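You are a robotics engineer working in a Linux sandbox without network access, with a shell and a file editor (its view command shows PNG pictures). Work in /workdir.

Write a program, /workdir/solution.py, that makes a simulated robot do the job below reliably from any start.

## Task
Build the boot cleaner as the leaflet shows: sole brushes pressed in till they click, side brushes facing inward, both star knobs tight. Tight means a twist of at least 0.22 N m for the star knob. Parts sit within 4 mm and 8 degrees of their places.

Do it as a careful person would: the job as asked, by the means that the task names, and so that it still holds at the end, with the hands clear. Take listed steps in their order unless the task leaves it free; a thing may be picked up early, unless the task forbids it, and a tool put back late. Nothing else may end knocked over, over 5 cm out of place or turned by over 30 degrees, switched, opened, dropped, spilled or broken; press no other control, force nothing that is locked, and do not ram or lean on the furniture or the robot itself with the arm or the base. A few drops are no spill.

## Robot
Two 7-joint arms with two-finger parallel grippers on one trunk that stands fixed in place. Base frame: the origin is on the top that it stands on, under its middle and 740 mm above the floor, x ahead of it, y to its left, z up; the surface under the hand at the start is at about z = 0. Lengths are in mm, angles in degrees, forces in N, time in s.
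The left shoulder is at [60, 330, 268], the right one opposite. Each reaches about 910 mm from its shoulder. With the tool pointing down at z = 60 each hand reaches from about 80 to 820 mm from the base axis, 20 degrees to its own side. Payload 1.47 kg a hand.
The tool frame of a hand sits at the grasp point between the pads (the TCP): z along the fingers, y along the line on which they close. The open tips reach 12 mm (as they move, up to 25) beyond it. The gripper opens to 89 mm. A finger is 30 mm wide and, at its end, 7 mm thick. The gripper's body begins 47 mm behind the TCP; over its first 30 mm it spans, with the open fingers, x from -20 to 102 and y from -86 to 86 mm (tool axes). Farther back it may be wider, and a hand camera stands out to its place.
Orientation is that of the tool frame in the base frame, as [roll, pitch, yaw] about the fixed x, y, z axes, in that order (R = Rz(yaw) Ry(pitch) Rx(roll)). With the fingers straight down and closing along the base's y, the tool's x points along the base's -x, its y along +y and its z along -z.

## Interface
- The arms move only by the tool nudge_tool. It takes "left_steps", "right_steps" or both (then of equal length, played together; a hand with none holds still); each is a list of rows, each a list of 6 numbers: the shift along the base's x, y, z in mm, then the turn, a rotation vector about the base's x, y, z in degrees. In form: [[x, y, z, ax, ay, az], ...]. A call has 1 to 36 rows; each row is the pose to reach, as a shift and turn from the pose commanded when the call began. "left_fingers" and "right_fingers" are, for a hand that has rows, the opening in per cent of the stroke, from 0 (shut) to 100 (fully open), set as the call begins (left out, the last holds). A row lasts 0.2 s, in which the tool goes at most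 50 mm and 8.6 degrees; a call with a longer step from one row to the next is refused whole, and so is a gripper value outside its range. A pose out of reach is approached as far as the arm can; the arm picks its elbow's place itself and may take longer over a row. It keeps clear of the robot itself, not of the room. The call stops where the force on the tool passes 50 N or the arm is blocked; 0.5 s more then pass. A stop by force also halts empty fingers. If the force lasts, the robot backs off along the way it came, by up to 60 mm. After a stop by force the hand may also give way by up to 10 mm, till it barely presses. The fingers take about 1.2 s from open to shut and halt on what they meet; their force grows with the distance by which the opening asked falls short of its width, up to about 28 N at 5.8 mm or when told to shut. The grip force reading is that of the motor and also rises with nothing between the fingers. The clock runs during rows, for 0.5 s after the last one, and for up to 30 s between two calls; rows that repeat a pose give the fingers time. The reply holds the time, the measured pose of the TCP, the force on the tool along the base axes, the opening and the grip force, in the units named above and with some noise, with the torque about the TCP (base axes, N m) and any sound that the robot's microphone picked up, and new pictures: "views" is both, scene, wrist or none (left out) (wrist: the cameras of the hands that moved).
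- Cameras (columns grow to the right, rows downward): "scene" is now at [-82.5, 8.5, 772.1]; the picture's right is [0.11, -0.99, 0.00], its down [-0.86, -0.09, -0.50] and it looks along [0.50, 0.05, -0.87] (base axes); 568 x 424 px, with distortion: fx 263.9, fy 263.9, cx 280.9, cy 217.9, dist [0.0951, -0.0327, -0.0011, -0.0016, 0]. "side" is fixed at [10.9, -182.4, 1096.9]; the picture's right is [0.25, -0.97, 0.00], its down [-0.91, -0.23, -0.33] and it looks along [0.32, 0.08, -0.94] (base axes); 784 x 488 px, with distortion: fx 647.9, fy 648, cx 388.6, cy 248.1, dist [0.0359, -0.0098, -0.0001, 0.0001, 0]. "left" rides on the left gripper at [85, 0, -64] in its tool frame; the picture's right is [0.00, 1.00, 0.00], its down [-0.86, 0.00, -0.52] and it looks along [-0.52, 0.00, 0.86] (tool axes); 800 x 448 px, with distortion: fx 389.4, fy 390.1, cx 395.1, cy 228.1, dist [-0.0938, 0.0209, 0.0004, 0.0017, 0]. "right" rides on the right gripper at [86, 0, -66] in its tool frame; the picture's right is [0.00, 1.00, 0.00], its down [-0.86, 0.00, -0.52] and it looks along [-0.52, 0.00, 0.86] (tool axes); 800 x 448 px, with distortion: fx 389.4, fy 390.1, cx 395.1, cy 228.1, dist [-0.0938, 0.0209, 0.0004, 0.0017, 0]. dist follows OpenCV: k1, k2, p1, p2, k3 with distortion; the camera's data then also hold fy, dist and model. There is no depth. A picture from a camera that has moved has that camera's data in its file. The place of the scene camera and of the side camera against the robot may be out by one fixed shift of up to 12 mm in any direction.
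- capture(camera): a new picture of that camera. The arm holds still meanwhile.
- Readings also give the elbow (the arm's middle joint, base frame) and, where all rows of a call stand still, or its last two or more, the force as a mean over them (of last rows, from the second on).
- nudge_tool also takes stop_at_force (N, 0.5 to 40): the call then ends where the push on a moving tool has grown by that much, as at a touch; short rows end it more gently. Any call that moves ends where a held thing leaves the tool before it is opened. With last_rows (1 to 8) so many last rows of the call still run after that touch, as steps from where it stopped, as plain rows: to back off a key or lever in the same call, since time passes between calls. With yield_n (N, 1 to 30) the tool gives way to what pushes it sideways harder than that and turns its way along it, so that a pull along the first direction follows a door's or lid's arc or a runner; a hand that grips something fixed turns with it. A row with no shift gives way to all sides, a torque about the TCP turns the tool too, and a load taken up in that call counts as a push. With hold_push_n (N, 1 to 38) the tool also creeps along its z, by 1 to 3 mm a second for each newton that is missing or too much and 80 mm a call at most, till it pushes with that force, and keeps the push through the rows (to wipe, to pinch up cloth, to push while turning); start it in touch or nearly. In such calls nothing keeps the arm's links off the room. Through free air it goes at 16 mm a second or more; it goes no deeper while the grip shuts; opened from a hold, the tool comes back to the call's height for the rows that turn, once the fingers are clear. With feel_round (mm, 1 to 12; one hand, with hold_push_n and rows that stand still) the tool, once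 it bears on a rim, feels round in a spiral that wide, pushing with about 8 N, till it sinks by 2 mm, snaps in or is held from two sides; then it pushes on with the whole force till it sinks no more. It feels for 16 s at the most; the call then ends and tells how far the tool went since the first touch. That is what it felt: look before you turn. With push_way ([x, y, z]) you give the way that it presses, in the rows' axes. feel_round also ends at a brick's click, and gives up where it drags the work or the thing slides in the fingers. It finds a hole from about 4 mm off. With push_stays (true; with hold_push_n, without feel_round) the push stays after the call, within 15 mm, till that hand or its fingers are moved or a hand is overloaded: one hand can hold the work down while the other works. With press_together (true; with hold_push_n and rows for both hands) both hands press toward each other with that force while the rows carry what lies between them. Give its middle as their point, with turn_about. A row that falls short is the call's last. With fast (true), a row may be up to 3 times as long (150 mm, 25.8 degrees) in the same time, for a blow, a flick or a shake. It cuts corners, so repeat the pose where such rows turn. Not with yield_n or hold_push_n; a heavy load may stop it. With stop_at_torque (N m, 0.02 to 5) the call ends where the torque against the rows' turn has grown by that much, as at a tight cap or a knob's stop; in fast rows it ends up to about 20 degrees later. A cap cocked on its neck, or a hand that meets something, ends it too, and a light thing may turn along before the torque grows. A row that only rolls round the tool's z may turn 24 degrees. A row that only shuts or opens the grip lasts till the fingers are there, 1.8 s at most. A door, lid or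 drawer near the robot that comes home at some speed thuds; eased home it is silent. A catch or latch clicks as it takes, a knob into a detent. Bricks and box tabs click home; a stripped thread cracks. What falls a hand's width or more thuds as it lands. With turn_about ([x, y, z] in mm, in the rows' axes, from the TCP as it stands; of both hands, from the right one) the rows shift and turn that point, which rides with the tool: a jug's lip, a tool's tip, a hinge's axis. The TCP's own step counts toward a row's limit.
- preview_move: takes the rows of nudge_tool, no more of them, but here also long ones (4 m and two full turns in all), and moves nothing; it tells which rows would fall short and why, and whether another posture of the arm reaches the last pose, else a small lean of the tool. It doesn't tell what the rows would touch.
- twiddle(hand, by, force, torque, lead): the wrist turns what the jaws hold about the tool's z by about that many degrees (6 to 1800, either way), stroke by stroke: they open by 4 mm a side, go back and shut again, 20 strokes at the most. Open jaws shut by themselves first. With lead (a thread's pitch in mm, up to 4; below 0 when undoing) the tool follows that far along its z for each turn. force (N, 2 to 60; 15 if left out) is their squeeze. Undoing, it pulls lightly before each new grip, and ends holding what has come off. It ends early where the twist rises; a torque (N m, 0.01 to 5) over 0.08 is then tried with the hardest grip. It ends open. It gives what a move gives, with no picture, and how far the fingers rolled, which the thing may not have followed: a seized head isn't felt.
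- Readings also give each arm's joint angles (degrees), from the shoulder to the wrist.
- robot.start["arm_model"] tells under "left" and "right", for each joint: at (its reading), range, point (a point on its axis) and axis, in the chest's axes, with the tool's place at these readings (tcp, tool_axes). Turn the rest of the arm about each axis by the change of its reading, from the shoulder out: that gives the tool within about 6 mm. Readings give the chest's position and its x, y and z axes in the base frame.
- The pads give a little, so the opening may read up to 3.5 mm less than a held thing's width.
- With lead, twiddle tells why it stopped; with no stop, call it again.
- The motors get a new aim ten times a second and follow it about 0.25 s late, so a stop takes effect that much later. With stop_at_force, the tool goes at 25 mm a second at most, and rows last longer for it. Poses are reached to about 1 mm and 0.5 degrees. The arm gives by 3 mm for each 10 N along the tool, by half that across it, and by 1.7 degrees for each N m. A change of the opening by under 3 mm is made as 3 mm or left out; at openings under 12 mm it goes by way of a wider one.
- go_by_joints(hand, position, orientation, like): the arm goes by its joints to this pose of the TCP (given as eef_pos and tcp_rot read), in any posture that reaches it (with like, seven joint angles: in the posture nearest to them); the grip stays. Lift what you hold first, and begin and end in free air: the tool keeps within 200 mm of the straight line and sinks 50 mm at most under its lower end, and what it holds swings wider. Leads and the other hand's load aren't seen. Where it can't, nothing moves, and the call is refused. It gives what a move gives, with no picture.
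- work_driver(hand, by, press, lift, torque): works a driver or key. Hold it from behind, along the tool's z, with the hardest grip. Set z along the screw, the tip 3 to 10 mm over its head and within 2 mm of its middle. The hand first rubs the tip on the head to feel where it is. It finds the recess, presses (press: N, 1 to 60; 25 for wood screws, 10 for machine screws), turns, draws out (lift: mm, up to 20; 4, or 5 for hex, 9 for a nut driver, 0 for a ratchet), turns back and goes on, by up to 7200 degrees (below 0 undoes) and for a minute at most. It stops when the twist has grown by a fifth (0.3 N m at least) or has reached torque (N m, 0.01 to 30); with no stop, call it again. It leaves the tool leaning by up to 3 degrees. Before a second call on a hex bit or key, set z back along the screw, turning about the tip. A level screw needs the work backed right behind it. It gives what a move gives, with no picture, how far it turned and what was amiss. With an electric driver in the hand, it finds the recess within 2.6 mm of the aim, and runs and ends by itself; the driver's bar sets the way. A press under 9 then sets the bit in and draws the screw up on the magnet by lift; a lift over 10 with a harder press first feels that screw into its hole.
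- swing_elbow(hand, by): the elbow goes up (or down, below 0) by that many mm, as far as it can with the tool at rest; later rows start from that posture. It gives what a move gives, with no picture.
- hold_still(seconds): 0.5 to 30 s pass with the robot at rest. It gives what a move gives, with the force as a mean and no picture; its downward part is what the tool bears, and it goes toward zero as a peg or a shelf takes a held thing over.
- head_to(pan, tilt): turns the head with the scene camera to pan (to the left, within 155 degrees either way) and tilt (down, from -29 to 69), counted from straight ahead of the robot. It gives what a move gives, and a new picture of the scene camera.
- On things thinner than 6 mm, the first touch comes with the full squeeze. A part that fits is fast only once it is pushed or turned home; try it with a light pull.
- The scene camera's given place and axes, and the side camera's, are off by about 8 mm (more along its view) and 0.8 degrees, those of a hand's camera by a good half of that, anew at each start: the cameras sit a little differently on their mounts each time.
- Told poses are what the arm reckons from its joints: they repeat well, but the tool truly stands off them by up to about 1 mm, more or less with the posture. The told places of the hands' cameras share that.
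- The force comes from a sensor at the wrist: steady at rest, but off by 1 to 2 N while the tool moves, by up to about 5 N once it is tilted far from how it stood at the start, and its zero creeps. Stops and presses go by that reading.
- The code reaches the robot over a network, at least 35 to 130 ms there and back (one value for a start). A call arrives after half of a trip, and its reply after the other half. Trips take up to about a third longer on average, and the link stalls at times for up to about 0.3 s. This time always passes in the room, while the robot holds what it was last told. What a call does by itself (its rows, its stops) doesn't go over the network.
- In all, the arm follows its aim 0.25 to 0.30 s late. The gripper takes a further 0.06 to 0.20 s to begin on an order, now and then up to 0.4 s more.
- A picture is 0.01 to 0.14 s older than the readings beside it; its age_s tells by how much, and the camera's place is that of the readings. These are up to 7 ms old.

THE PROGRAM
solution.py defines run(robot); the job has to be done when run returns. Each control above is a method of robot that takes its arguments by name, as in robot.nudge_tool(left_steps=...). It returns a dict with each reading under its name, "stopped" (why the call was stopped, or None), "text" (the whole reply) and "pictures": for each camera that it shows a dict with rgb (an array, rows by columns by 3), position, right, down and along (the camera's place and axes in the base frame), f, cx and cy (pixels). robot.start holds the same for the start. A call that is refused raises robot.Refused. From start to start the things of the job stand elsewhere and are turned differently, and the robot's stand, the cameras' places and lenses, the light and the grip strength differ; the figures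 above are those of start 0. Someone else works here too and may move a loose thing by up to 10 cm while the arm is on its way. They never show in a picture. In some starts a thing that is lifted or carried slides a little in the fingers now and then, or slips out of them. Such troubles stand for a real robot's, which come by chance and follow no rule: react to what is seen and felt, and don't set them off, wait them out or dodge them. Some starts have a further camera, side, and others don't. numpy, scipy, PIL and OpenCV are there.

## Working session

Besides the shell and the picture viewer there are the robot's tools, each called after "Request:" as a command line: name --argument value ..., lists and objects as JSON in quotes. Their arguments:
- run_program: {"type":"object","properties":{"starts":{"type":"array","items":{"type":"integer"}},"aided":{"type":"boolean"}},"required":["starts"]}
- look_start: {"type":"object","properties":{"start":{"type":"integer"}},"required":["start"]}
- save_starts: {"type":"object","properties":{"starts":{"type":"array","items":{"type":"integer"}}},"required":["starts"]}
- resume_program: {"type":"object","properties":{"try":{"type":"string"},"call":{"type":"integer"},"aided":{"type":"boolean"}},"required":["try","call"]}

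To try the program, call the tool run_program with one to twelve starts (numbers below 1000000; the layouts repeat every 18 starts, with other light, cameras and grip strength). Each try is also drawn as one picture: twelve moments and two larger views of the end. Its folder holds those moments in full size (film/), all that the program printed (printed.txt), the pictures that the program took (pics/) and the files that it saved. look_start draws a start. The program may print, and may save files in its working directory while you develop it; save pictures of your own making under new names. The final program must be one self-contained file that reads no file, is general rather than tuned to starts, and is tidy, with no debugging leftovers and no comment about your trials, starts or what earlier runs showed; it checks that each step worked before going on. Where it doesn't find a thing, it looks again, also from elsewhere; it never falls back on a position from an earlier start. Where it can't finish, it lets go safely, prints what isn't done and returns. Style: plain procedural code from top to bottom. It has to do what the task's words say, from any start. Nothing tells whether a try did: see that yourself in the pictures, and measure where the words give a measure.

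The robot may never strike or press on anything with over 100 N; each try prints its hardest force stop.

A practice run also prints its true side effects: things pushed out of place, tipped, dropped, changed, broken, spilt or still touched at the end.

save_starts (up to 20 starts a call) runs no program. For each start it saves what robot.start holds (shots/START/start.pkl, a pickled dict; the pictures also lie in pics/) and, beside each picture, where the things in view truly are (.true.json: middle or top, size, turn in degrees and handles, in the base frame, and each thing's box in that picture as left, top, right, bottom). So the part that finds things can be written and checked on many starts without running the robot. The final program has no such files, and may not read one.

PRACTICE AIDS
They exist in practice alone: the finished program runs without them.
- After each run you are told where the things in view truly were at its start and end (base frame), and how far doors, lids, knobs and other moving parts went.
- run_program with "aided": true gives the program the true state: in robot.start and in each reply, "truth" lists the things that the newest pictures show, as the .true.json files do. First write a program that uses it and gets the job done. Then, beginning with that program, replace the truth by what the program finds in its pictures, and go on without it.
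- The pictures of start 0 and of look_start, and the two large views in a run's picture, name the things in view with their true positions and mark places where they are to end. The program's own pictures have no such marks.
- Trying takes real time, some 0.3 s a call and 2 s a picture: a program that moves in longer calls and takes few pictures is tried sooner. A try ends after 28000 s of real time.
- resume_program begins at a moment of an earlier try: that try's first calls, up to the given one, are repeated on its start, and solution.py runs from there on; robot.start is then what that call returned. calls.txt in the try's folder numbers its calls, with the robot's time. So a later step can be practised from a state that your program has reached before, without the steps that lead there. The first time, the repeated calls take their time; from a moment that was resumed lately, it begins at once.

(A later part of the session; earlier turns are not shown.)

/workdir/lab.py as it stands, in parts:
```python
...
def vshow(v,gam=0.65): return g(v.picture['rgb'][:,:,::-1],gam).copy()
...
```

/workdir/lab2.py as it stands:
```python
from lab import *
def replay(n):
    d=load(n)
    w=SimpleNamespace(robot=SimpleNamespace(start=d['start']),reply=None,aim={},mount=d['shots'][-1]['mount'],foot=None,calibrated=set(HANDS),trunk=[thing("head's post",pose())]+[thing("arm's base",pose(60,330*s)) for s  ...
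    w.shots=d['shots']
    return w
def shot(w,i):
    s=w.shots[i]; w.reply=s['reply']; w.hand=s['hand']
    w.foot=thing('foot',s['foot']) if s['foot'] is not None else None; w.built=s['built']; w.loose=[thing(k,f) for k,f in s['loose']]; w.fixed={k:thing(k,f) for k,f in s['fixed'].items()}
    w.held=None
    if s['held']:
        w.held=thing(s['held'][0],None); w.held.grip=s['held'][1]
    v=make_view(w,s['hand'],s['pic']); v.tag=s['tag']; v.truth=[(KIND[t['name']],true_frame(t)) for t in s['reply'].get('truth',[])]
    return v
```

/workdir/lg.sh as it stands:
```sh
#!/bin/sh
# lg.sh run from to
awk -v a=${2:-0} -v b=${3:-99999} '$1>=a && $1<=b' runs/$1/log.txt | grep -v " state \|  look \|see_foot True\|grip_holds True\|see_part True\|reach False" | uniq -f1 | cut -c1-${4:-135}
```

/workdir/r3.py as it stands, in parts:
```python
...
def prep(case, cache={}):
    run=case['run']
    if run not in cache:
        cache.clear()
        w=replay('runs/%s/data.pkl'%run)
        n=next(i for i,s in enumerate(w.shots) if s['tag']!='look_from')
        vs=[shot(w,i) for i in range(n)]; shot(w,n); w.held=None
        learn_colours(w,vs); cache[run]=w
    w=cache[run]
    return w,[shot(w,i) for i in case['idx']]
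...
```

Request:
run_program --starts '[58,59,60,61,62,63,64]' --aided true

```text
start 58: the program ran to its end; ended at 1488 s after 731 calls; force stops 2, the hardest at 77 N; side effects: none; picture: runs/027_start58/film.png
truly, at the start (base frame, mm): boot cleaner foot middle [370.0, 110.0, 55.0], turned -90.0 degrees; side brush middle [441.0, 377.0, 43.0], turned -136.0 degrees; rain cover middle [146.0, -165.0, 8.0], turned 104.0 degrees; side brush middle [398.0, -198.0, 43.0], turned -2.0 degrees; rain cover middle [148.0, 208.0, 8.0], turned -155.0 degrees; mud bar middle [514.0, 133.0, 29.0], turned -102.0 degrees; sole brush middle [209.0, 392.0, 19.0], turned 76.0 degrees; sole brush middle [258.0, 548.0, 19.0], turned -44.0 degrees; sole brush middle [227.0, -75.0, 19.0], turned -90.0 degrees; star knob middle [235.0, 186.0, 12.0], turned -74.0 degrees; star knob middle [165.0, 54.0, 12.0], turned -79.0 degrees; boot cleaner leaflet middle [596.0, -214.0, 133.0], turned -88.0 degrees
truly, at the end (base frame, mm): boot cleaner foot middle [370.0, 110.0, 55.0], turned -90.0 degrees; side brush middle [376.0, 205.0, 55.0], turned -90.0 degrees; rain cover middle [375.0, 218.0, 92.0], turned 90.0 degrees; side brush middle [375.0, 15.0, 55.0], turned 90.0 degrees; rain cover middle [377.0, 2.0, 92.0], turned -90.0 degrees; mud bar middle [288.0, 111.0, 35.0], turned 90.0 degrees; sole brush middle [376.0, 54.0, 31.0], turned -89.0 degrees; sole brush middle [376.0, 110.0, 31.0], turned -90.0 degrees; sole brush middle [376.0, 166.0, 31.0], turned -89.0 degrees; star knob middle [376.0, 218.0, 112.0], turned 105.0 degrees; star knob middle [376.0, 2.0, 112.0], turned -138.0 degrees
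The sole brush slipped in the fingers.
The sole brush slipped in the fingers.
The sole brush slipped in the fingers.
The sole brush slipped in the fingers.
The sole brush slipped in the fingers.
The sole brush had to be drawn clear.
The mud bar couldn't be gripped as it lies.
The mud bar had to be drawn clear.
The mud bar had to be drawn clear.
The mud bar had to be drawn clear.
The mud bar had to be drawn clear.
The rain cover had to be drawn clear.
The boot cleaner is built.
pictures 141 real s 2875 cpu 226

start 59: the program ran to its end; ended at 1174 s after 515 calls; force stops 0; side effects: none; picture: runs/027_start59/film.png
truly, at the start (base frame, mm): boot cleaner foot middle [328.0, 1.0, 55.0], turned -88.0 degrees; side brush middle [550.0, 182.0, 43.0], turned -168.0 degrees; rain cover middle [179.0, -321.0, 8.0], turned -16.0 degrees; side brush middle [383.0, -307.0, 43.0], turned -14.0 degrees; rain cover middle [120.0, 59.0, 8.0], turned 159.0 degrees; mud bar middle [463.0, 16.0, 29.0], turned -91.0 degrees; sole brush middle [104.0, 208.0, 19.0], turned -97.0 degrees; sole brush middle [314.0, 245.0, 19.0], turned -154.0 degrees; sole brush middle [248.0, -189.0, 19.0], turned -77.0 degrees; star knob middle [326.0, 370.0, 12.0], turned 61.0 degrees; star knob middle [167.0, -103.0, 12.0], turned -56.0 degrees; slotted rest middle [463.0, 16.0, 9.0], turned -91.0 degrees; boot cleaner leaflet middle [605.0, -281.0, 133.0], turned -89.0 degrees
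truly, at the end (base frame, mm): boot cleaner foot middle [328.0, 1.0, 55.0], turned -88.0 degrees; side brush middle [332.0, 97.0, 55.0], turned -88.0 degrees; rain cover middle [332.0, 110.0, 92.0], turned 92.0 degrees; side brush middle [338.0, -94.0, 55.0], turned 92.0 degrees; rain cover middle [339.0, -106.0, 92.0], turned 92.0 degrees; mud bar middle [247.0, -1.0, 35.0], turned 92.0 degrees; sole brush middle [333.0, 57.0, 31.0], turned -88.0 degrees; sole brush middle [334.0, 1.0, 31.0], turned 92.0 degrees; sole brush middle [336.0, -55.0, 31.0], turned 92.0 degrees; star knob middle [331.0, 109.0, 112.0], turned -13.0 degrees; star knob middle [338.0, -107.0, 112.0], turned -72.0 degrees
The sole brush slipped in the fingers.
The sole brush slipped in the fingers.
The sole brush had to be drawn clear.
The sole brush had to be drawn clear.
The sole brush couldn't be gripped as it lies.
The sole brush had to be drawn clear.
The boot cleaner is built.
pictures 96 real s 2417 cpu 204

start 60: the program ran to its end; ended at 1222 s after 585 calls; force stops 0; side effects: none; picture: runs/027_start60/film.png
truly, at the start (base frame, mm): boot cleaner foot middle [366.0, 100.0, 55.0], turned -90.0 degrees; side brush middle [568.0, 260.0, 43.0], turned -85.0 degrees; rain cover middle [131.0, 46.0, 8.0], turned 28.0 degrees; side brush middle [451.0, -181.0, 43.0], turned -151.0 degrees; rain cover middle [217.0, 178.0, 8.0], turned 3.0 degrees; mud bar middle [498.0, 72.0, 29.0], turned -93.0 degrees; sole brush middle [272.0, 340.0, 19.0], turned 78.0 degrees; sole brush middle [385.0, 496.0, 19.0], turned -132.0 degrees; sole brush middle [261.0, -93.0, 19.0], turned -90.0 degrees; star knob middle [125.0, 236.0, 12.0], turned 6.0 degrees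; star knob middle [266.0, -199.0, 12.0], turned 1.0 degrees; slotted rest middle [498.0, 72.0, 9.0], turned -93.0 degrees; boot cleaner leaflet middle [664.0, -217.0, 133.0], turned -89.0 degrees
truly, at the end (base frame, mm): boot cleaner foot middle [366.0, 100.0, 55.0], turned -90.0 degrees; side brush middle [374.0, 195.0, 55.0], turned -90.0 degrees; rain cover middle [372.0, -9.0, 92.0], turned -90.0 degrees; side brush middle [373.0, 5.0, 55.0], turned 90.0 degrees; rain cover middle [374.0, 207.0, 92.0], turned -90.0 degrees; mud bar middle [285.0, 100.0, 35.0], turned -90.0 degrees; sole brush middle [373.0, 44.0, 31.0], turned 90.0 degrees; sole brush middle [373.0, 100.0, 31.0], turned -90.0 degrees; sole brush middle [373.0, 156.0, 31.0], turned 91.0 degrees; star knob middle [373.0, 208.0, 112.0], turned -15.0 degrees; star knob middle [373.0, -8.0, 112.0], turned -14.0 degrees
The sole brush slipped in the fingers.
The rain cover had to be drawn clear.
The rain cover slipped in the fingers.
The rain cover has been set down for a new look.
The rain cover had to be drawn clear.
The boot cleaner is built.
pictures 103 real s 2493 cpu 148

start 61: the program ran to its end; ended at 558 s after 584 calls; force stops 15, the hardest at 78 N; side effects: none; picture: runs/027_start61/film.png
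truly, at the start (base frame, mm): boot cleaner foot middle [362.0, -122.0, 55.0], turned -90.0 degrees; side brush middle [416.0, 124.0, 43.0], turned -10.0 degrees; side brush middle [375.0, -535.0, 43.0], turned 5.0 degrees; rain cover middle [102.0, -60.0, 8.0], turned -12.0 degrees; mud bar middle [507.0, -283.0, 29.0], turned -104.0 degrees; sole brush middle [269.0, 222.0, 19.0], turned 4.0 degrees; sole brush middle [541.0, 25.0, 19.0], turned -179.0 degrees; sole brush middle [310.0, -372.0, 19.0], turned -77.0 degrees; star knob middle [234.0, -238.0, 12.0], turned -91.0 degrees; star knob middle [167.0, -265.0, 12.0], turned -1.0 degrees; slotted rest middle [507.0, -283.0, 9.0], turned -104.0 degrees; boot cleaner leaflet middle [654.0, -439.0, 133.0], turned -90.0 degrees
truly, at the end (base frame, mm): boot cleaner foot middle [370.0, -21.0, 55.0], turned -88.0 degrees; side brush middle [374.0, 74.0, 55.0], turned -88.0 degrees; rain cover middle [372.0, 87.0, 93.0], turned -87.0 degrees; side brush middle [379.0, -116.0, 55.0], turned 92.0 degrees; rain cover middle [382.0, -129.0, 93.0], turned 92.0 degrees; mud bar middle [289.0, -24.0, 35.0], turned 92.0 degrees; sole brush middle [377.0, -20.0, 31.0], turned 92.0 degrees; sole brush middle [375.0, 36.0, 31.0], turned 92.0 degrees; sole brush middle [379.0, -76.0, 31.0], turned -88.0 degrees; star knob middle [373.0, 88.0, 119.0], turned 81.0 degrees; star knob middle [167.0, -265.0, 12.0], turned -1.0 degrees
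Stopped, since the star knob can't be brought to a free spot.
Not built in: 2 star knob.
pictures 57 real s 1410 cpu 123

start 62: the program ran to its end; ended at 861 s after 356 calls; force stops 0; side effects: none; picture: runs/027_start62/film.png
truly, at the start (base frame, mm): boot cleaner foot middle [373.0, 112.0, 55.0], turned -92.0 degrees; side brush middle [638.0, 299.0, 43.0], turned 15.0 degrees; rain cover middle [169.0, -24.0, 8.0], turned -11.0 degrees; side brush middle [435.0, -153.0, 43.0], turned -16.0 degrees; rain cover middle [204.0, 331.0, 8.0], turned 81.0 degrees; mud bar middle [535.0, 225.0, 29.0], turned -99.0 degrees; sole brush middle [184.0, 474.0, 19.0], turned 118.0 degrees; sole brush middle [422.0, 409.0, 19.0], turned -118.0 degrees; sole brush middle [297.0, -181.0, 19.0], turned -41.0 degrees; star knob middle [310.0, 483.0, 12.0], turned -171.0 degrees; star knob middle [194.0, 261.0, 12.0], turned 71.0 degrees; slotted rest middle [535.0, 225.0, 9.0], turned -99.0 degrees; boot cleaner leaflet middle [633.0, -181.0, 133.0], turned -96.0 degrees
truly, at the end (base frame, mm): boot cleaner foot middle [373.0, 112.0, 55.0], turned -92.0 degrees; side brush middle [382.0, 208.0, 55.0], turned -92.0 degrees; rain cover middle [384.0, 221.0, 92.0], turned 88.0 degrees; side brush middle [377.0, 17.0, 55.0], turned 89.0 degrees; rain cover middle [376.0, 4.0, 92.0], turned 89.0 degrees; mud bar middle [291.0, 114.0, 35.0], turned -92.0 degrees; sole brush middle [377.0, 56.0, 31.0], turned -91.0 degrees; sole brush middle [379.0, 112.0, 31.0], turned -92.0 degrees; sole brush middle [381.0, 168.0, 31.0], turned 88.0 degrees; star knob middle [383.0, 220.0, 112.0], turned 102.0 degrees; star knob middle [376.0, 4.0,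 112.0], turned -13.0 degrees
The boot cleaner is built.
pictures 62 real s 1893 cpu 82

start 63: the program ran to its end; ended at 855 s after 338 calls; force stops 0; side effects: none; picture: runs/027_start63/film.png
truly, at the start (base frame, mm): boot cleaner foot middle [347.0, -41.0, 55.0], turned -101.0 degrees; side brush middle [605.0, 135.0, 43.0], turned 114.0 degrees; rain cover middle [309.0, -279.0, 8.0], turned 23.0 degrees; side brush middle [474.0, -282.0, 43.0], turned -179.0 degrees; rain cover middle [136.0, -74.0, 8.0], turned 108.0 degrees; mud bar middle [511.0, -39.0, 29.0], turned -102.0 degrees; sole brush middle [286.0, 161.0, 19.0], turned -87.0 degrees; sole brush middle [278.0, 317.0, 19.0], turned 38.0 degrees; sole brush middle [415.0, -416.0, 19.0], turned -111.0 degrees; star knob middle [183.0, 38.0, 12.0], turned -173.0 degrees; star knob middle [107.0, -159.0, 12.0], turned -13.0 degrees; boot cleaner leaflet middle [655.0, -371.0, 133.0], turned -91.0 degrees; slotted rest middle [511.0, -39.0, 9.0], turned -102.0 degrees
truly, at the end (base frame, mm): boot cleaner foot middle [347.0, -41.0, 55.0], turned -101.0 degrees; side brush middle [371.0, 51.0, 55.0], turned -101.0 degrees; rain cover middle [335.0, -149.0, 92.0], turned 80.0 degrees; side brush middle [336.0, -136.0, 55.0], turned 80.0 degrees; rain cover middle [372.0, 64.0, 92.0], turned 80.0 degrees; mud bar middle [267.0, -27.0, 35.0], turned -101.0 degrees; sole brush middle [364.0, 13.0, 31.0], turned -101.0 degrees; sole brush middle [353.0, -42.0, 31.0], turned 79.0 degrees; sole brush middle [343.0, -97.0, 31.0], turned 79.0 degrees; star knob middle [334.0, -149.0, 112.0], turned 92.0 degrees; star knob middle [373.0, 64.0, 112.0], turned -26.0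 degrees
The boot cleaner is built.
pictures 60 real s 1842 cpu 76

start 64: the program ran to its end; ended at 1108 s after 393 calls; force stops 0; side effects: none; picture: runs/027_start64/film.png
truly, at the start (base frame, mm): boot cleaner foot middle [354.0, -18.0, 55.0], turned -90.0 degrees; side brush middle [602.0, 215.0, 43.0], turned 153.0 degrees; rain cover middle [311.0, -377.0, 8.0], turned -12.0 degrees; side brush middle [470.0, -255.0, 43.0], turned -170.0 degrees; rain cover middle [175.0, -190.0, 8.0], turned 117.0 degrees; mud bar middle [534.0, -19.0, 29.0], turned -93.0 degrees; sole brush middle [384.0, 236.0, 19.0], turned -94.0 degrees; sole brush middle [238.0, 318.0, 19.0], turned -149.0 degrees; sole brush middle [336.0, -249.0, 19.0], turned -95.0 degrees; star knob middle [171.0, 212.0, 12.0], turned -81.0 degrees; star knob middle [139.0, 26.0, 12.0], turned -101.0 degrees; slotted rest middle [534.0, -19.0, 9.0], turned -93.0 degrees; boot cleaner leaflet middle [644.0, -364.0, 133.0], turned -96.0 degrees
truly, at the end (base frame, mm): boot cleaner foot middle [354.0, -18.0, 55.0], turned -90.0 degrees; side brush middle [362.0, 76.0, 55.0], turned -90.0 degrees; rain cover middle [361.0, -127.0, 92.0], turned -90.0 degrees; side brush middle [361.0, -114.0, 55.0], turned 90.0 degrees; rain cover middle [362.0, 90.0, 92.0], turned 89.0 degrees; mud bar middle [274.0, -18.0, 35.0], turned -90.0 degrees; sole brush middle [360.0, -18.0, 32.0], turned -90.0 degrees; sole brush middle [361.0, 38.0, 31.0], turned -90.0 degrees; sole brush middle [360.0, -74.0, 31.0], turned -91.0 degrees; star knob middle [361.0, 90.0, 112.0], turned -136.0 degrees; star knob middle [360.0, -126.0, 112.0], turned -77.0 degrees
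The sole brush had to be drawn clear.
The star knob isn't fast in its seat.
The boot cleaner is built.
pictures 68 real s 2413 cpu 104
```

```bash
cd /workdir; ./lg.sh 027_start61 70 | awk 'NR<=140' | cut -c1-150; tail -12 runs/027_start61/log.txt | cut -c1-150
```

```text
  78.5 calib left [-3.7 3.7 1.8 0.1 0.1 -0.5] [368.6 -122.0 -0.1] 0.83
  78.5 parts True sole[269 222 94] sole[540 25 90] sole[309 -371 13] mud [506 -283 76] side[403 126 -100] side[360 -537 -85] rain[101 -
  78.5 PLAN sole brush [269 222 0] tilt 0 left 0 w 66 side 0 direct 
 124.2  close_on True [-0.2 0.0 -0.4 0.0 0.0 0.0] 0.70
 129.8   haul True [400 -122 96]
 134.2     reply l [400.4 -122.3 45.0] err [-0 0 3] F [-1 0 1] o 42.0 F  u 12.6
 135.9  lower_into True 12.6 [0 0]
 140.2     reply l [369.0 -122.9 74.9] err [0 -1 7] F [-1 0 1] o 0.0 F  
 142.3   feel_top -0.7
 142.3     reply l [370.1 -124.4 73.6] err [0 0 0] F [-6 8 24] o 0.0  heard: snap 
 144.5     reply l [369.4 -122.5 88.7] err [-1 2 -15] F [-0 1 -0] o 0.0   
 145.7  press_home True
 145.7 PLAN sole brush [309 -371 0] tilt 0 right 0 w 66 side 0 direct 
 162.9  close_on True [-2.6 0.0 -0.3 0.0 0.0 0.0] 0.77
 169.6   haul True [403 -178 95]
 173.9     reply r [402.8 -178.5 45.6] err [0 0 4] F [-1 -0 0] o 42.0 F  u 13.2
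 175.2  lower_into True 13.2 [0 -56]
 179.3     reply r [367.1 -178.9 75.5] err [-1 -0 8] F [-0 0 0] o 0.0 F  
 181.3   feel_top -0.1
 181.3     reply r [368.2 -178.1 74.4] err [0 0 0] F [-10 -3 25] o 0.0  heard: snap 
 183.5     reply r [367.6 -178.7 94.5] err [-1 -1 -10] F [-0 -0 -0] o 0.0   
 184.7  press_home True
 184.7 PLAN sole brush [540 25 0] tilt 0 right 0 w 66 side 0 direct 
 196.8  close_on True [-2.9 0.0 -0.1 0.0 0.0 0.0] 0.83
 201.4   haul True [403 -67 95]
 205.8     reply r [403.8 -66.1 45.5] err [1 0 4] F [-0 -0 1] o 42.0 F  u 13.4
 207.4  lower_into True 13.4 [0 56]
 211.5     reply r [367.7 -66.8 75.7] err [-0 -0 8] F [-0 -0 1] o 0.0 F  
 213.4   feel_top 0.1
 213.4     reply r [368.6 -66.1 74.3] err [0 0 0] F [-8 -8 27] o 0.0  heard: snap 
 215.7     reply r [367.3 -66.7 92.9] err [-1 -1 -11] F [-0 -0 -0] o 0.0   
 216.9  press_home True
 216.9 PLAN mud bar [506 -283 6] tilt 0 right 0 w 30 side 0 direct 
 229.2  close_on True [-0.6 0.0 0.2 0.0 0.0 0.0] 0.89
 236.5   haul True [281 -98 109]
 241.4     reply r [280.7 -97.3 58.3] err [1 0 4] F [-0 -0 -1] o 6.0 F  u 11.8
 244.2  lower_into True 11.8 [-88 0]
 246.8   see_seated True [-0.5 -0.2 -0.9 0.0 0.0 -0.0] 0.78
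 246.8 PLAN side brush [360 -537 0] tilt 0 right 0 w 54 side 0 direct 
 258.9  close_on True [0.3 0.0 -0.2 0.0 0.0 0.0] 0.91
 264.8   haul True [367 -230 224]
 272.3     reply r [367.1 -230.6 108.8] err [-0 0 4] F [-0 -0 -3] o 30.0 F  u 11.9
 274.9  lower_into True 11.9 [0 -108]
 277.3   see_seated True [-0.9 0.5 -0.2 0.0 0.0 -0.0] 0.94
 277.3 PLAN side brush [403 126 0] tilt 0 left 0 w 54 side 0 direct 
 293.1  close_on True [0.6 0.0 -0.2 0.0 0.0 0.0] 0.87
 297.8   haul True [369 -15 224]
 301.3     reply l [370.0 -13.4 184.0] err [0 0 65] F [0 0 -3] o 30.0 F  u 87.1
 308.6     reply l [370.1 -14.6 109.6] err [-2 -1 5] F [-4 -1 -2] o 30.0 F  u 12.7
 311.0  lower_into True 12.7 [0 108]
 313.6   see_seated True [-1.3 0.8 0.2 0.0 0.0 -0.2] 0.88
 313.6 PLAN rain cover [137 -494 0] tilt 0 right -168 w 62 side 0 direct 
 334.0  close_on True [-0.3 0.0 -0.3 0.0 0.0 0.0] 0.70
 343.5   haul True [369 -14 142]
 347.1     reply r [367.9 -13.8 112.0] err [1 0 4] F [-1 0 0] o 38.0 F  u 85.1
 349.2  lower_into True 85.1 [0 108]
 351.7   see_seated True [0.2 -0.6 -0.1 0.0 0.0 -0.1] 0.96
 351.7 PLAN rain cover [101 -60 0] tilt 0 left 0 w 62 side 0 via 
 373.2  close_on True [-0.1 0.0 0.3 0.0 0.0 0.0] 0.89
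 373.2 PUT DOWN
 379.3   haul True [159 -85 51]
 379.3     reply l [158.9 -85.7 26.2] err [0 -0 8] F [-0 0 0] o 38.0 F  u 0.0
 385.0  put down at [158 -85 137]
 385.0 PLAN rain cover [170 -37 0] tilt 0 left 0 w 62 side 0 direct 
 395.8  close_on True [0.0 -0.0 -0.3 0.0 0.0 0.0] 0.86
 401.5   haul True [367 -230 142]
 405.0     reply l [369.3 -231.1 111.5] err [-0 -1 4] F [-2 2 4] o 38.0   u 84.6
 407.0  lower_into True 84.6 [0 -108]
 407.0     reply l [369.3 -231.1 111.4] err [-0 -1 4] F [-1 -0 -0] o 56.5   
 409.9   see_seated True [-0.4 1.0 0.1 0.0 0.0 0.1] 0.93
 409.9 PLAN star knob [233 -238 0] tilt 0 right -168 w 59.5 side 0 direct 
 428.6  close_on False  0.93
 428.6 PLAN star knob [233 -239 0] tilt 0 right -168 w 59.5 side 0 direct 
 446.0  close_on True [-0.3 -0.5 -0.1 0.0 0.0 -0.0] 0.75
 452.9   haul True [370 -15 158]
 454.4     reply r [367.8 -15.1 139.5] err [0 0 5] F [0 0 -3] o 35.5 F  u 108.1
 457.7     reply r [367.5 -14.7 139.3] err [0 0 -4] F [0 -1 -3] o 35.5   u 107.9
 459.1   takes_thread False
 459.1     reply r [367.5 -14.7 139.4] err [0 0 -9] F [2 0 -16] o 35.5   u 108.0
 459.9   grip_holds False 92:3.7 7:1.9
 459.9  lower_into False 108.0 [0 108]
 459.9 PUT DOWN
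 459.9   haul False [329 103 56]
 459.9   haul False [309 103 56]
 459.9   haul False [289 103 56]
 459.9   haul False [309 123 56]
 459.9   haul False [269 103 56]
 459.9   haul False [289 123 56]
 459.9   haul False [249 103 56]
 459.9   haul False [269 123 56]
 459.9     reply r [395.8 79.2 125.0] err [146 -24 69] F [2 -2 -11] o 34.8  the force on the tool passed its limit at 78 N (t  u 93.6
 478.0   haul False [249 103 56]
 478.0   haul False [229 103 56]
 478.0     reply r [395.2 79.0 126.0] err [126 -44 70] F [0 -2 -22] o 35.2  the force on the tool passed its limit at 69 N (t  u 94.7
 481.5   haul False [269 123 56]
 481.5   haul False [249 123 56]
 481.5   haul False [269 143 56]
 481.5   haul False [229 123 56]
 481.5   haul False [209 103 56]
 481.5     reply r [394.9 79.1 126.1] err [145 -44 70] F [-0 -1 -22] o 35.2  the force on the tool passed its limit at 66 N (t  u 94.8
 488.6   haul False [249 123 56]
 488.6     reply r [394.2 78.8 126.0] err [165 -24 70] F [-0 -0 -22] o 35.2  the force on the tool passed its limit at 65 N (t  u 94.8
 490.9   haul False [230 103 56]
 490.9   haul False [249 143 56]
 490.9     reply r [392.9 79.2 126.6] err [123 -64 70] F [-0 -2 -22] o 35.2  the force on the tool passed its limit at 66 N (t  u 95.4
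 494.4   haul False [269 143 56]
 494.4   haul False [189 83 56]
 494.4     reply r [391.8 79.6 126.3] err [182 -3 70] F [-1 -1 -22] o 35.2  the force on the tool passed its limit at 65 N (t  u 95.2
 497.6   haul False [210 83 56]
 497.6   haul False [209 123 56]
 497.6   haul False [229 143 56]
 497.6   haul False [249 123 56]
 497.6   haul False [189 103 56]
 497.6 put_down RAISED Trouble the star knob can't be brought to a free spot
 497.6 PUT DOWN
 497.6   haul False [329 103 56]
 497.6   haul False [309 103 56]
 497.6   haul False [309 123 56]
 497.6   haul False [289 103 56]
 497.6   haul False [289 123 56]
 497.6     reply r [390.4 80.3 126.6] err [121 -43 70] F [-2 -2 -21] o 35.5  the force on the tool passed its limit at 67 N (t  u 95.6
 514.2   haul False [269 123 56]
 514.2   haul False [269 103 56]
 514.2   haul False [269 123 56]
 514.2     reply r [389.5 80.4 127.0] err [120 -62 71] F [-0 0 -23] o 35.5  the force on the tool passed its limit at 68 N (t  u 96.0
 519.0   haul False [269 143 56]
 519.0     reply r [386.1 81.1 126.6] err [137 -22 70] F [-2 -1 -22] o 35.5  the force on the tool passed its limit at 66 N (t  u 95.7
 522.4   haul False [249 103 56]
 522.4     reply r [383.1 81.6 126.6] err [134 -41 70] F [-3 -0 -22] o 35.2  the force on the tool passed its limit at 61 N (t  u 95.8
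 524.5   haul False [249 123 56]
 524.5   haul False [249 103 56]
 524.5   haul False [249 123 56]
 524.5     reply r [381.1 82.2 126.3] err [92 -41 70] F [-0 0 -23] o 35.2  the force on the tool passed its limit at 60 N (t  u 95.5
 529.6   haul False [289 123 56]
 529.6     reply r [379.4 82.5 127.0] err [130 -60 71] F [-1 1 -22] o 35.2  the force on the tool passed its limit at 65 N (t  u 96.2
 532.0   haul False [250 143 56]
 532.0   haul False [249 143 56]
 532.0     reply r [375.8 83.3 127.0] err [146 -19 71] F [-4 2 -22] o 35.5  the force on the tool passed its limit at 69 N (t  u 96.4
 535.9   haul False [230 103 56]
 535.9   haul False [229 103 56]
 545.5   haul False [230 143 56]
 545.5   reach False right [249 123 56] 9
 545.5   reach False right [249 123 56] 9
 545.5   reach False right [249 123 56] 9
 545.5   reach False right [249 123 56] 9
 545.5   reach False right [249 123 56] 9
 545.5   reach False right [249 123 56] 9
 545.5   reach False right [249 123 56] 9
 545.5   haul False [249 123 56]
 545.5 put_down RAISED Trouble the star knob can't be brought to a free spot
 545.5     reply r [369.5 85.2 126.9] err [0 0 107] F [0 2 -23] o 35.5 F  u 96.3
 549.4     reply r [352.5 71.8 235.3] err [3 -1 1] F [0 -1 -0] o 51.5   
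```

View /workdir/runs/027_start61/film.png

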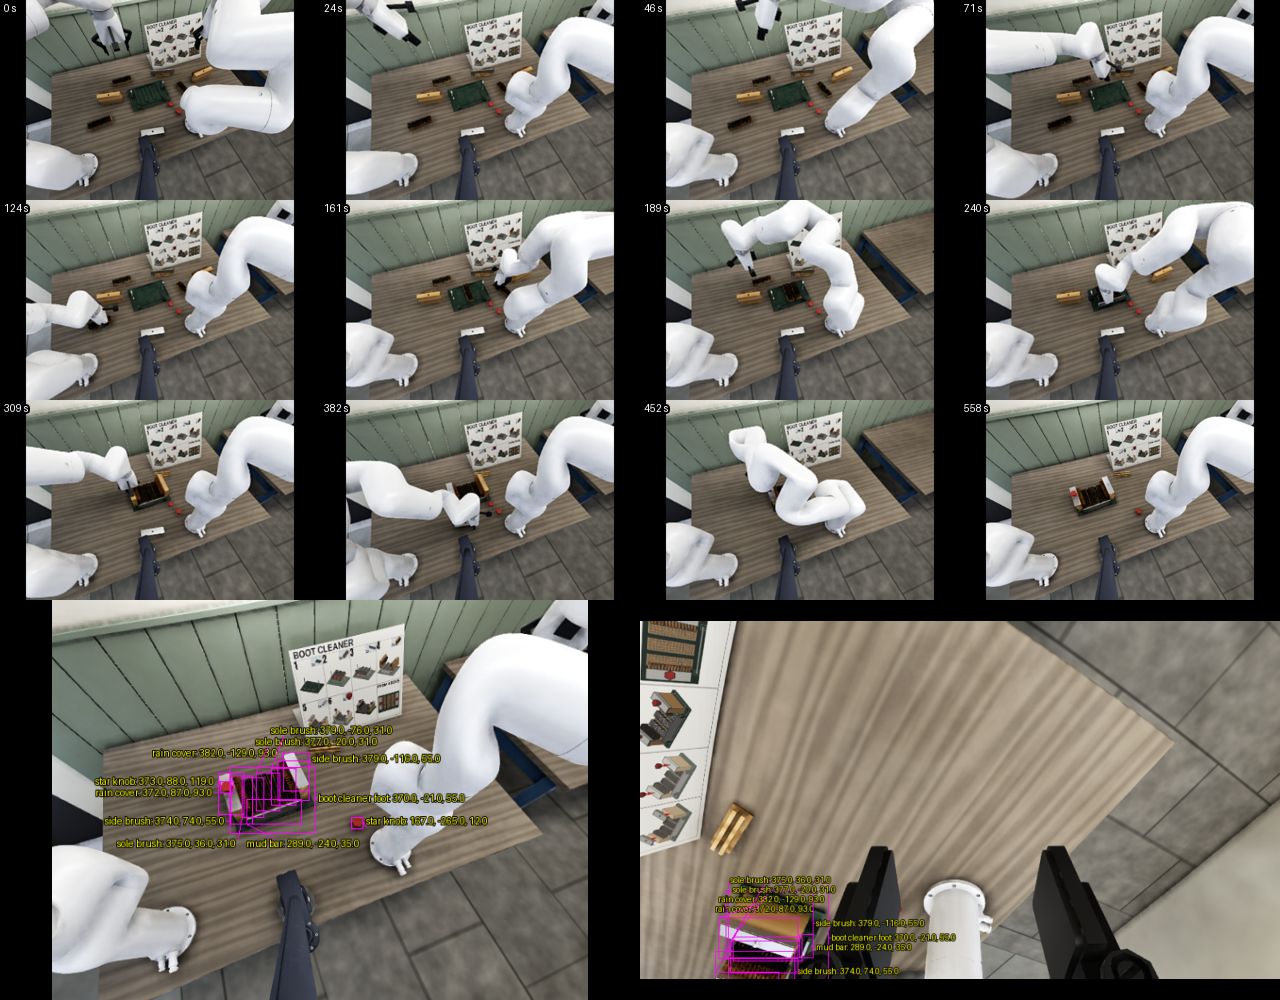

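```bash
cd /workdir; ./lg.sh 027_start58 70 1050 | grep -v "feel_top\|heard: snap\|press_home\|haul True\|locate_foot" | cut -c1-150
```

```text
  79.8 calib left [-1.3 -2.9 -3.6 0.2 -0.3 0.4] [376.0 108.8 0.3] 0.80
  79.8 parts True sole[204 400 165] sole[253 551 47] sole[225 -76 -180] mud [513 133 79] side[383 -197 -92] side[450 385 134] rain[147 
  79.8 PLAN sole brush [253 551 0] tilt 0 left 0 w 66 side 0 direct 
 124.5  close_on True [0.3 0.0 -0.1 0.0 0.0 0.0] 0.87
 124.5     reply l [362.1 498.8 111.3] err [-46 390 16] F [1 0 0] o 0.0  the held thing left the tool; the commanded pose   u 79.0
 127.0 take_reply RAISED Lost slipped in the fingers
 140.7   identify sole brush 4 1.52 ('[319 499 0 -144 0]', True, False)
 140.7     TRUTH mine [319 499 20] true ([319.0, 500.0, 19.0], -54.0, 0)
 140.7 PLAN sole brush [319 499 0] tilt 0 left 0 w 54 side 0 direct 
 162.9  close_on True [-0.3 0.0 0.1 0.0 0.0 0.0] 0.89
 169.6   grip_holds False 52:1.9 16:0.3
 169.6 PUT DOWN
 177.2     reply l [608.9 353.5 32.9] err [1 -1 9] F [0 -0 1] o 42.0 F  u 1.1
 182.9  put down at [609 354 142]
 182.9 PLAN sole brush [590 380 0] tilt 0 left 0 w 66 side 0 direct 
 195.4  close_on True [-0.2 0.0 0.2 0.0 0.0 0.0] 0.79
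 200.0 take_reply RAISED Lost slipped in the fingers
 200.8 PUT DOWN
 200.8     reply l [608.3 354.7 65.1] err [-0 1 0] F [1 1 -0] o 17.2  the held thing left the tool; the commanded pose   u 25.0
 207.5 take_reply RAISED Lost slipped in the fingers
 220.3   identify sole brush 4 1.33 ('[591 311 0 132 0]', True, False)
 220.3     TRUTH mine [591 311 20] true ([591.0, 312.0, 19.0], -138.0, 0)
 220.3 PLAN sole brush [591 311 0] tilt 0 left 0 w 66 side 0 direct 
 243.8  close_on True [0.1 -0.0 -0.3 0.0 0.0 0.0] 0.85
 243.8     reply l [598.6 210.4 97.4] err [191 101 2] F [0 -0 0] o 0.0  the held thing left the tool; the commanded pose   u 64.9
 245.9 take_reply RAISED Lost slipped in the fingers
 259.2   identify sole brush 4 1.07 ('[584 283 0 129 0]', True, False)
 259.2     TRUTH mine [584 283 20] true ([585.0, 284.0, 19.0], -141.0, 0)
 259.2 PLAN sole brush [584 283 0] tilt 0 left 0 w 66 side 0 direct 
 282.9  close_on True [0.4 -0.0 0.2 0.0 0.0 0.0] 0.77
 282.9     reply l [560.3 203.7 96.7] err [152 95 2] F [0 -0 0] o 18.9  the held thing left the tool; the commanded pose   u 64.7
 284.9 take_reply RAISED Lost slipped in the fingers
 298.2   identify sole brush 4 1.34 ('[581 270 0 131 0]', True, False)
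 298.2     TRUTH mine [581 270 20] true ([579.0, 269.0, 19.0], -139.0, 0)
 298.2 PLAN sole brush [581 270 0] tilt 0 left 0 w 66 side 0 direct 
 322.8  close_on True [-0.6 0.0 0.2 0.0 0.0 0.0] 0.76
 331.9     reply l [408.1 109.7 45.3] err [1 1 4] F [0 1 1] o 42.0 F  u 13.4
 333.5  lower_into True 13.4 [0 0]
 337.3     reply l [376.0 108.4 75.6] err [0 -1 8] F [0 1 1] o 0.0 F  
 341.5     reply l [375.0 108.4 93.4] err [-2 1 -11] F [1 -0 -0] o 0.0   
 342.8 DRAG sole brush [225 -76 18]
 352.2     reply l [225.2 -75.8 62.3] err [-0 0 37] F [1 0 0] o 0.0 F  
 357.9     reply l [155.0 -75.9 169.5] err [-0 -0 -3] F [0 0 -0] o 0.0   
 359.8 draw_clear RAISED Lost had to be drawn clear
 372.6   identify sole brush 4 0.95 ('[157 -77 0 -1 0]', True, False)
 372.6     TRUTH mine [157 -77 20] true ([158.0, -76.0, 19.0], -91.0, 0)
 372.6 PLAN sole brush [157 -77 0] tilt 0 left 0 w 66 side 0 direct 
 393.2  close_on True [0.2 0.0 0.4 0.0 0.0 0.0] 0.79
 404.8     reply l [407.5 165.8 45.2] err [0 1 4] F [0 0 1] o 42.0 F  u 13.5
 406.3  lower_into True 13.5 [0 56]
 410.2     reply l [375.0 163.4 75.7] err [-0 -1 8] F [-0 -0 1] o 0.0 F  
 414.5     reply l [374.5 164.2 94.8] err [-2 1 -10] F [0 -0 -0] o 0.0   
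 415.7 PLAN sole brush [204 400 0] tilt 0 left -168 w 66 side 0 direct 
 431.9  close_on True [-0.1 0.0 -0.2 0.0 0.0 0.0] 0.85
 443.2     reply l [344.5 53.1 49.7] err [0 0 3] F [0 1 -1] o 42.0 F  u 17.0
 447.1     reply l [345.5 53.0 49.7] err [-0 0 3] F [1 0 -0] o 42.0 F  u 17.3
 450.5     reply l [342.5 51.7 51.4] err [0 -1 5] F [1 -0 0] o 42.0 F  u 19.2
 454.1     reply l [345.0 51.1 51.4] err [-0 -0 5] F [-0 0 0] o 42.0 F  u 19.0
 459.6     reply l [345.0 54.0 45.6] err [-0 -0 4] F [0 0 0] o 42.0 F  u 13.3
 461.2  lower_into True 13.3 [0 -56]
 464.8     reply l [376.8 53.0 75.7] err [1 0 8] F [0 0 1] o 0.0 F  
 469.0     reply l [375.9 52.9 93.0] err [-0 0 -12] F [0 -0 -0] o 0.0   
 470.3 PLAN mud bar [513 133 6] tilt 0 left 0 w 30 side 0 direct 
 490.9  close_on False  0.73
 490.9 PLAN mud bar [511 130 6] tilt 0 right 0 w 30 side 0 direct 
 496.4   travel False right [516 155 163]
 498.2 PLAN mud bar [511 130 6] tilt 0 left 0 w 30 side 0 direct 
 513.9  close_on False  0.65
 513.9 take RAISED Lost couldn't be gripped as it lies
 525.2   identify mud bar 4 0.57 ('[485 -10 3 -100 2]', False, False)
 525.2     TRUTH mine [485 -11 26] true ([485.0, -10.0, 26.0], -100.0, 2)
 545.5   identify mud bar 4 0.66 ('[485 -9 3 -100 2]', False, False)
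 545.5     TRUTH mine [485 -10 26] true ([485.0, -10.0, 26.0], -100.0, 2)
 545.5 DRAG mud bar [485 -10 26]
 570.0     reply l [478.2 -14.4 73.4] err [0 0 51] F [0 -1 0] o 0.0 F  
 572.4     reply l [469.6 -83.6 70.2] err [4 -0 -3] F [0 0 9] o 0.0   
 575.9     reply l [468.3 -81.8 174.0] err [2 2 -9] F [1 0 -0] o 0.0   
 577.7 draw_clear RAISED Lost had to be drawn clear
 595.4   identify mud bar 4 0.76 ('[476 -78 0 -99 0]', True, False)
 595.4     TRUTH mine [476 -78 22] true ([478.0, -78.0, 23.0], -99.0, 0)
 615.7   identify mud bar 4 0.82 ('[476 -78 0 81 0]', True, False)
 615.7     TRUTH mine [476 -78 22] true ([478.0, -78.0, 23.0], -99.0, 0)
 615.7 DRAG mud bar [476 -78 22]
 638.8     reply r [476.7 -78.0 68.7] err [0 0 44] F [1 1 -0] o 0.0 F  
 644.5     reply r [463.4 -147.3 174.9] err [-1 -0 -4] F [1 1 -0] o 0.0   
 646.3 draw_clear RAISED Lost had to be drawn clear
 661.3   identify mud bar 4 0.85 ('[465 -146 0 81 0]', True, False)
 661.3     TRUTH mine [465 -146 22] true ([466.0, -146.0, 23.0], -99.0, 0)
 678.7   identify mud bar 4 0.90 ('[464 -146 0 -99 0]', True, False)
 678.7     TRUTH mine [464 -146 22] true ([466.0, -146.0, 23.0], -99.0, 0)
 678.7 DRAG mud bar [464 -146 22]
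 691.1     reply r [464.6 -145.3 68.9] err [0 0 45] F [1 1 0] o 0.0 F  
 696.8     reply r [451.8 -215.1 174.9] err [-1 -1 -4] F [1 1 -1] o 0.0   
 698.6 draw_clear RAISED Lost had to be drawn clear
 711.8   identify mud bar 4 0.88 ('[454 -213 0 80 0]', True, False)
 711.8     TRUTH mine [454 -213 22] true ([455.0, -213.0, 23.0], -100.0, 0)
 729.2   identify mud bar 4 0.86 ('[454 -213 0 80 0]', True, False)
 729.2     TRUTH mine [454 -213 22] true ([455.0, -213.0, 23.0], -100.0, 0)
 729.2 DRAG mud bar [454 -213 22]
 741.2     reply r [454.4 -213.2 68.6] err [1 -0 44] F [1 1 0] o 0.0 F  
 746.9     reply r [441.8 -281.6 175.3] err [-0 1 -3] F [1 1 -0] o 0.0   
 748.7 draw_clear RAISED Lost had to be drawn clear
 762.5   identify mud bar 4 0.93 ('[443 -280 0 -101 0]', True, False)
 762.5     TRUTH mine [443 -280 22] true ([444.0, -280.0, 23.0], -101.0, 0)
 762.5 PLAN mud bar [443 -280 0] tilt 0 right 0 w 30 side 0 direct 
 780.4  close_on True [-0.3 0.0 0.3 0.0 0.0 0.0] 0.78
 788.2   grip_holds False 10:3.5 52:0.3
 788.2 PUT DOWN
 795.0     reply r [194.9 -35.6 48.1] err [-0 0 10] F [1 1 0] o 6.1 F  u 2.0
 800.7  put down at [196 -36 159]
 800.7 PLAN mud bar [170 -40 0] tilt 0 right 0 w 30 side 0 direct 
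 812.3  close_on True [-1.1 0.0 -0.1 0.0 0.0 0.0] 0.72
 818.5     reply r [287.8 134.9 85.2] err [0 -1 4] F [1 -0 -1] o 6.1 F  u 38.5
 825.5     reply r [287.5 134.7 58.5] err [-0 1 4] F [1 -1 1] o 6.1 F  u 11.7
 828.2  lower_into True 11.7 [-88 0]
 831.0   see_seated True [0.7 0.2 -0.6 0.0 0.0 -0.1] 0.90
 831.0 PLAN side brush [383 -197 0] tilt 0 right 0 w 54 side 0 direct 
 842.3  close_on True [0.0 -0.0 0.3 0.0 0.0 0.0] 0.86
 855.0     reply r [375.5 1.5 108.5] err [1 -0 4] F [2 0 -2] o 30.0 F  u 12.1
 857.9  lower_into True 12.1 [0 -108]
 860.3   see_seated True [-0.1 0.0 -0.3 0.0 0.0 -0.1] 0.94
 860.3 PLAN side brush [450 385 0] tilt 0 left 0 w 54 side 0 direct 
 879.2  close_on True [0.2 -0.0 -0.0 0.0 0.0 0.0] 0.93
 891.5     reply l [376.2 217.3 108.5] err [0 -0 4] F [0 0 -2] o 30.0 F  u 11.8
 894.3  lower_into True 11.8 [0 108]
 896.7   see_seated True [0.1 0.7 0.5 0.0 0.0 0.2] 0.95
 896.7 PLAN rain cover [147 207 0] tilt 0 left -168 w 62 side 0 direct 
 913.1  close_on True [0.8 -0.0 -0.5 0.0 0.0 0.0] 0.65
 924.5   grip_holds False 85:3.7 70:2.9
 924.5 PUT DOWN
 933.5     reply l [331.2 -100.3 31.0] err [0 -0 12] F [0 -0 0] o 38.0 F  u 3.9
 939.1  put down at [331 -100 141]
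 939.1 DRAG rain cover [330 -100 11]
 945.5     reply l [783.8 202.9 531.4] err [131 -476 -16] F [-0 0 1] o 58.0  the force on the tool passed its limit at 62 N (t  
 946.9     reply l [781.5 207.1 528.0] err [522 -493 148] F [-2 1 1] o 59.2  the force on the tool passed its limit at 77 N (t  
 961.4     reply r [330.0 -99.6 38.9] err [-0 0 15] F [2 1 0] o 0.0 F  
 967.3     reply r [383.4 -145.4 145.5] err [-0 -1 -3] F [2 1 -1] o 0.0   
 969.2 draw_clear RAISED Lost had to be drawn clear
 969.2     reply r [383.6 -145.0 161.7] err [-0 -0 -3] F [2 1 -1] o 0.0   
 981.3   identify rain cover 4 2.48 ('[383 -144 0 2 0]', True, False)
 981.3     TRUTH mine [383 -144 8] true ([385.0, -144.0, 8.0], -88.0, 0)
 981.3 PLAN rain cover [383 -144 0] tilt 0 right 0 w 62 side 0 direct 
1001.0  close_on True [0.5 0.0 0.2 0.0 0.0 0.0] 0.79
1009.0     reply r [375.4 2.4 111.2] err [0 1 4] F [1 1 0] o 38.0 F  u 84.8
1011.3  lower_into True 84.8 [0 -108]
1013.7   see_seated True [-0.4 0.4 -0.2 0.0 0.0 0.0] 0.93
1013.7 PLAN rain cover [145 -166 0] tilt 0 right 0 w 62 side 0 via 
1026.4  close_on True [-0.5 0.0 0.0 0.0 0.0 0.0] 0.80
1026.4 PUT DOWN
1034.0     reply r [175.3 -75.7 28.8] err [0 1 8] F [1 1 -1] o 38.0 F  u 0.1
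1039.7  put down at [197 -60 136]
1039.7 PLAN rain cover [170 -80 0] tilt 0 right 0 w 62 side 0 direct 
```

```bash
cd /workdir; awk '$1>=469 && $1<=526' runs/027_start58/log.txt | cut -c1-140; cat > v1.py <<'EOF'
from lab2 import *
import sys
w=replay('runs/%s/data.pkl'%sys.argv[1]); ims=[]
for i in map(int,sys.argv[2:]):
    v=shot(w,i); im=vshow(v)[::-1,::-1].copy(); cv2.putText(im,'%d %s %.0f'%(i,v.tag,w.reply['clock']),(5,20),0,0.7,(0,255,255),2); ims.append(im)
    print(i,v.tag,[(t['name'],t['centre'],t['yaw'],t['tilt']) for t in w.reply.get('truth',[]) if t['name'] in ('mud bar','slotted rest')])
if len(ims)%2: ims.append(ims[-1]*0)
cv2.imwrite('my/v.png',np.vstack([np.hstack(ims[i:i+2]) for i in range(0,len(ims),2)]))
EOF
```

```text
 469.0     reply l [375.9 52.9 93.0] err [-0 0 -12] F [0 -0 -0] o 0.0   
 470.3  press_home True
 470.3 state 14
 470.3 PLAN mud bar [513 133 6] tilt 0 left 0 w 30 side 0 direct 
 479.8   look 62 see_part 
 479.8   see_part True [-3.2 0.9 0.0 0.0 0.0 0.7] 0.73
 490.9  close_on False  0.73
 490.9 state 15
 490.9 PLAN mud bar [511 130 6] tilt 0 right 0 w 30 side 0 direct 
 496.4   travel False right [516 155 163]
 498.2   travel False right [516 155 163]
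 498.2 state 16
 498.2 PLAN mud bar [511 130 6] tilt 0 left 0 w 30 side 0 direct 
 502.9   look 63 see_part 
 502.9   see_part True [2.7 0.1 0.0 0.0 0.0 0.1] 0.65
 513.9  close_on False  0.65
 513.9 take RAISED Lost couldn't be gripped as it lies
 513.9 state 17
 516.9   look 64 look_from 
 519.6   look 65 look_from 
 522.5   look 66 look_from 
 525.2   look 67 look_from 
 525.2   locate_foot [0.2 0.0 0.0 0.0 0.0 -0.0] 0.35
 525.2   identify mud bar 4 0.57 ('[485 -10 3 -100 2]', False, False)
 525.2     TRUTH mine [485 -11 26] true ([485.0, -10.0, 26.0], -100.0, 2)
```

```bash
cd /workdir; python3 v1.py 027_start58 10 62 63 64; python3 - <<'EOF'
from lab2 import *
w=replay('runs/027_start58/data.pkl'); last=None
for i,s in enumerate(w.shots[:70]):
    for t in s['reply'].get('truth',[]):
        if t['name']=='mud bar' and t['centre']!=last: last=t['centre']; print(i,s['reply']['clock'],t['centre'],t['yaw'],t['tilt'])
EOF
```

```text
10 look_from [('mud bar', [514.0, 133.0, 29.0], -102.0, 0), ('slotted rest', [514.0, 133.0, 9.0], -102.0, 0)]
62 see_part [('mud bar', [485.0, -10.0, 26.0], -100.0, 2), ('slotted rest', [512.0, 133.0, 9.0], -101.0, 0)]
63 see_part [('mud bar', [485.0, -10.0, 26.0], -100.0, 2), ('slotted rest', [512.0, 133.0, 9.0], -101.0, 0)]
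64 look_from [('mud bar', [485.0, -10.0, 26.0], -100.0, 2), ('slotted rest', [512.0, 133.0, 9.0], -101.0, 0)]
0 13.7 [514.0, 133.0, 29.0] -102.0 0
31 212.1 [485.0, -10.0, 26.0] -100.0 2
```

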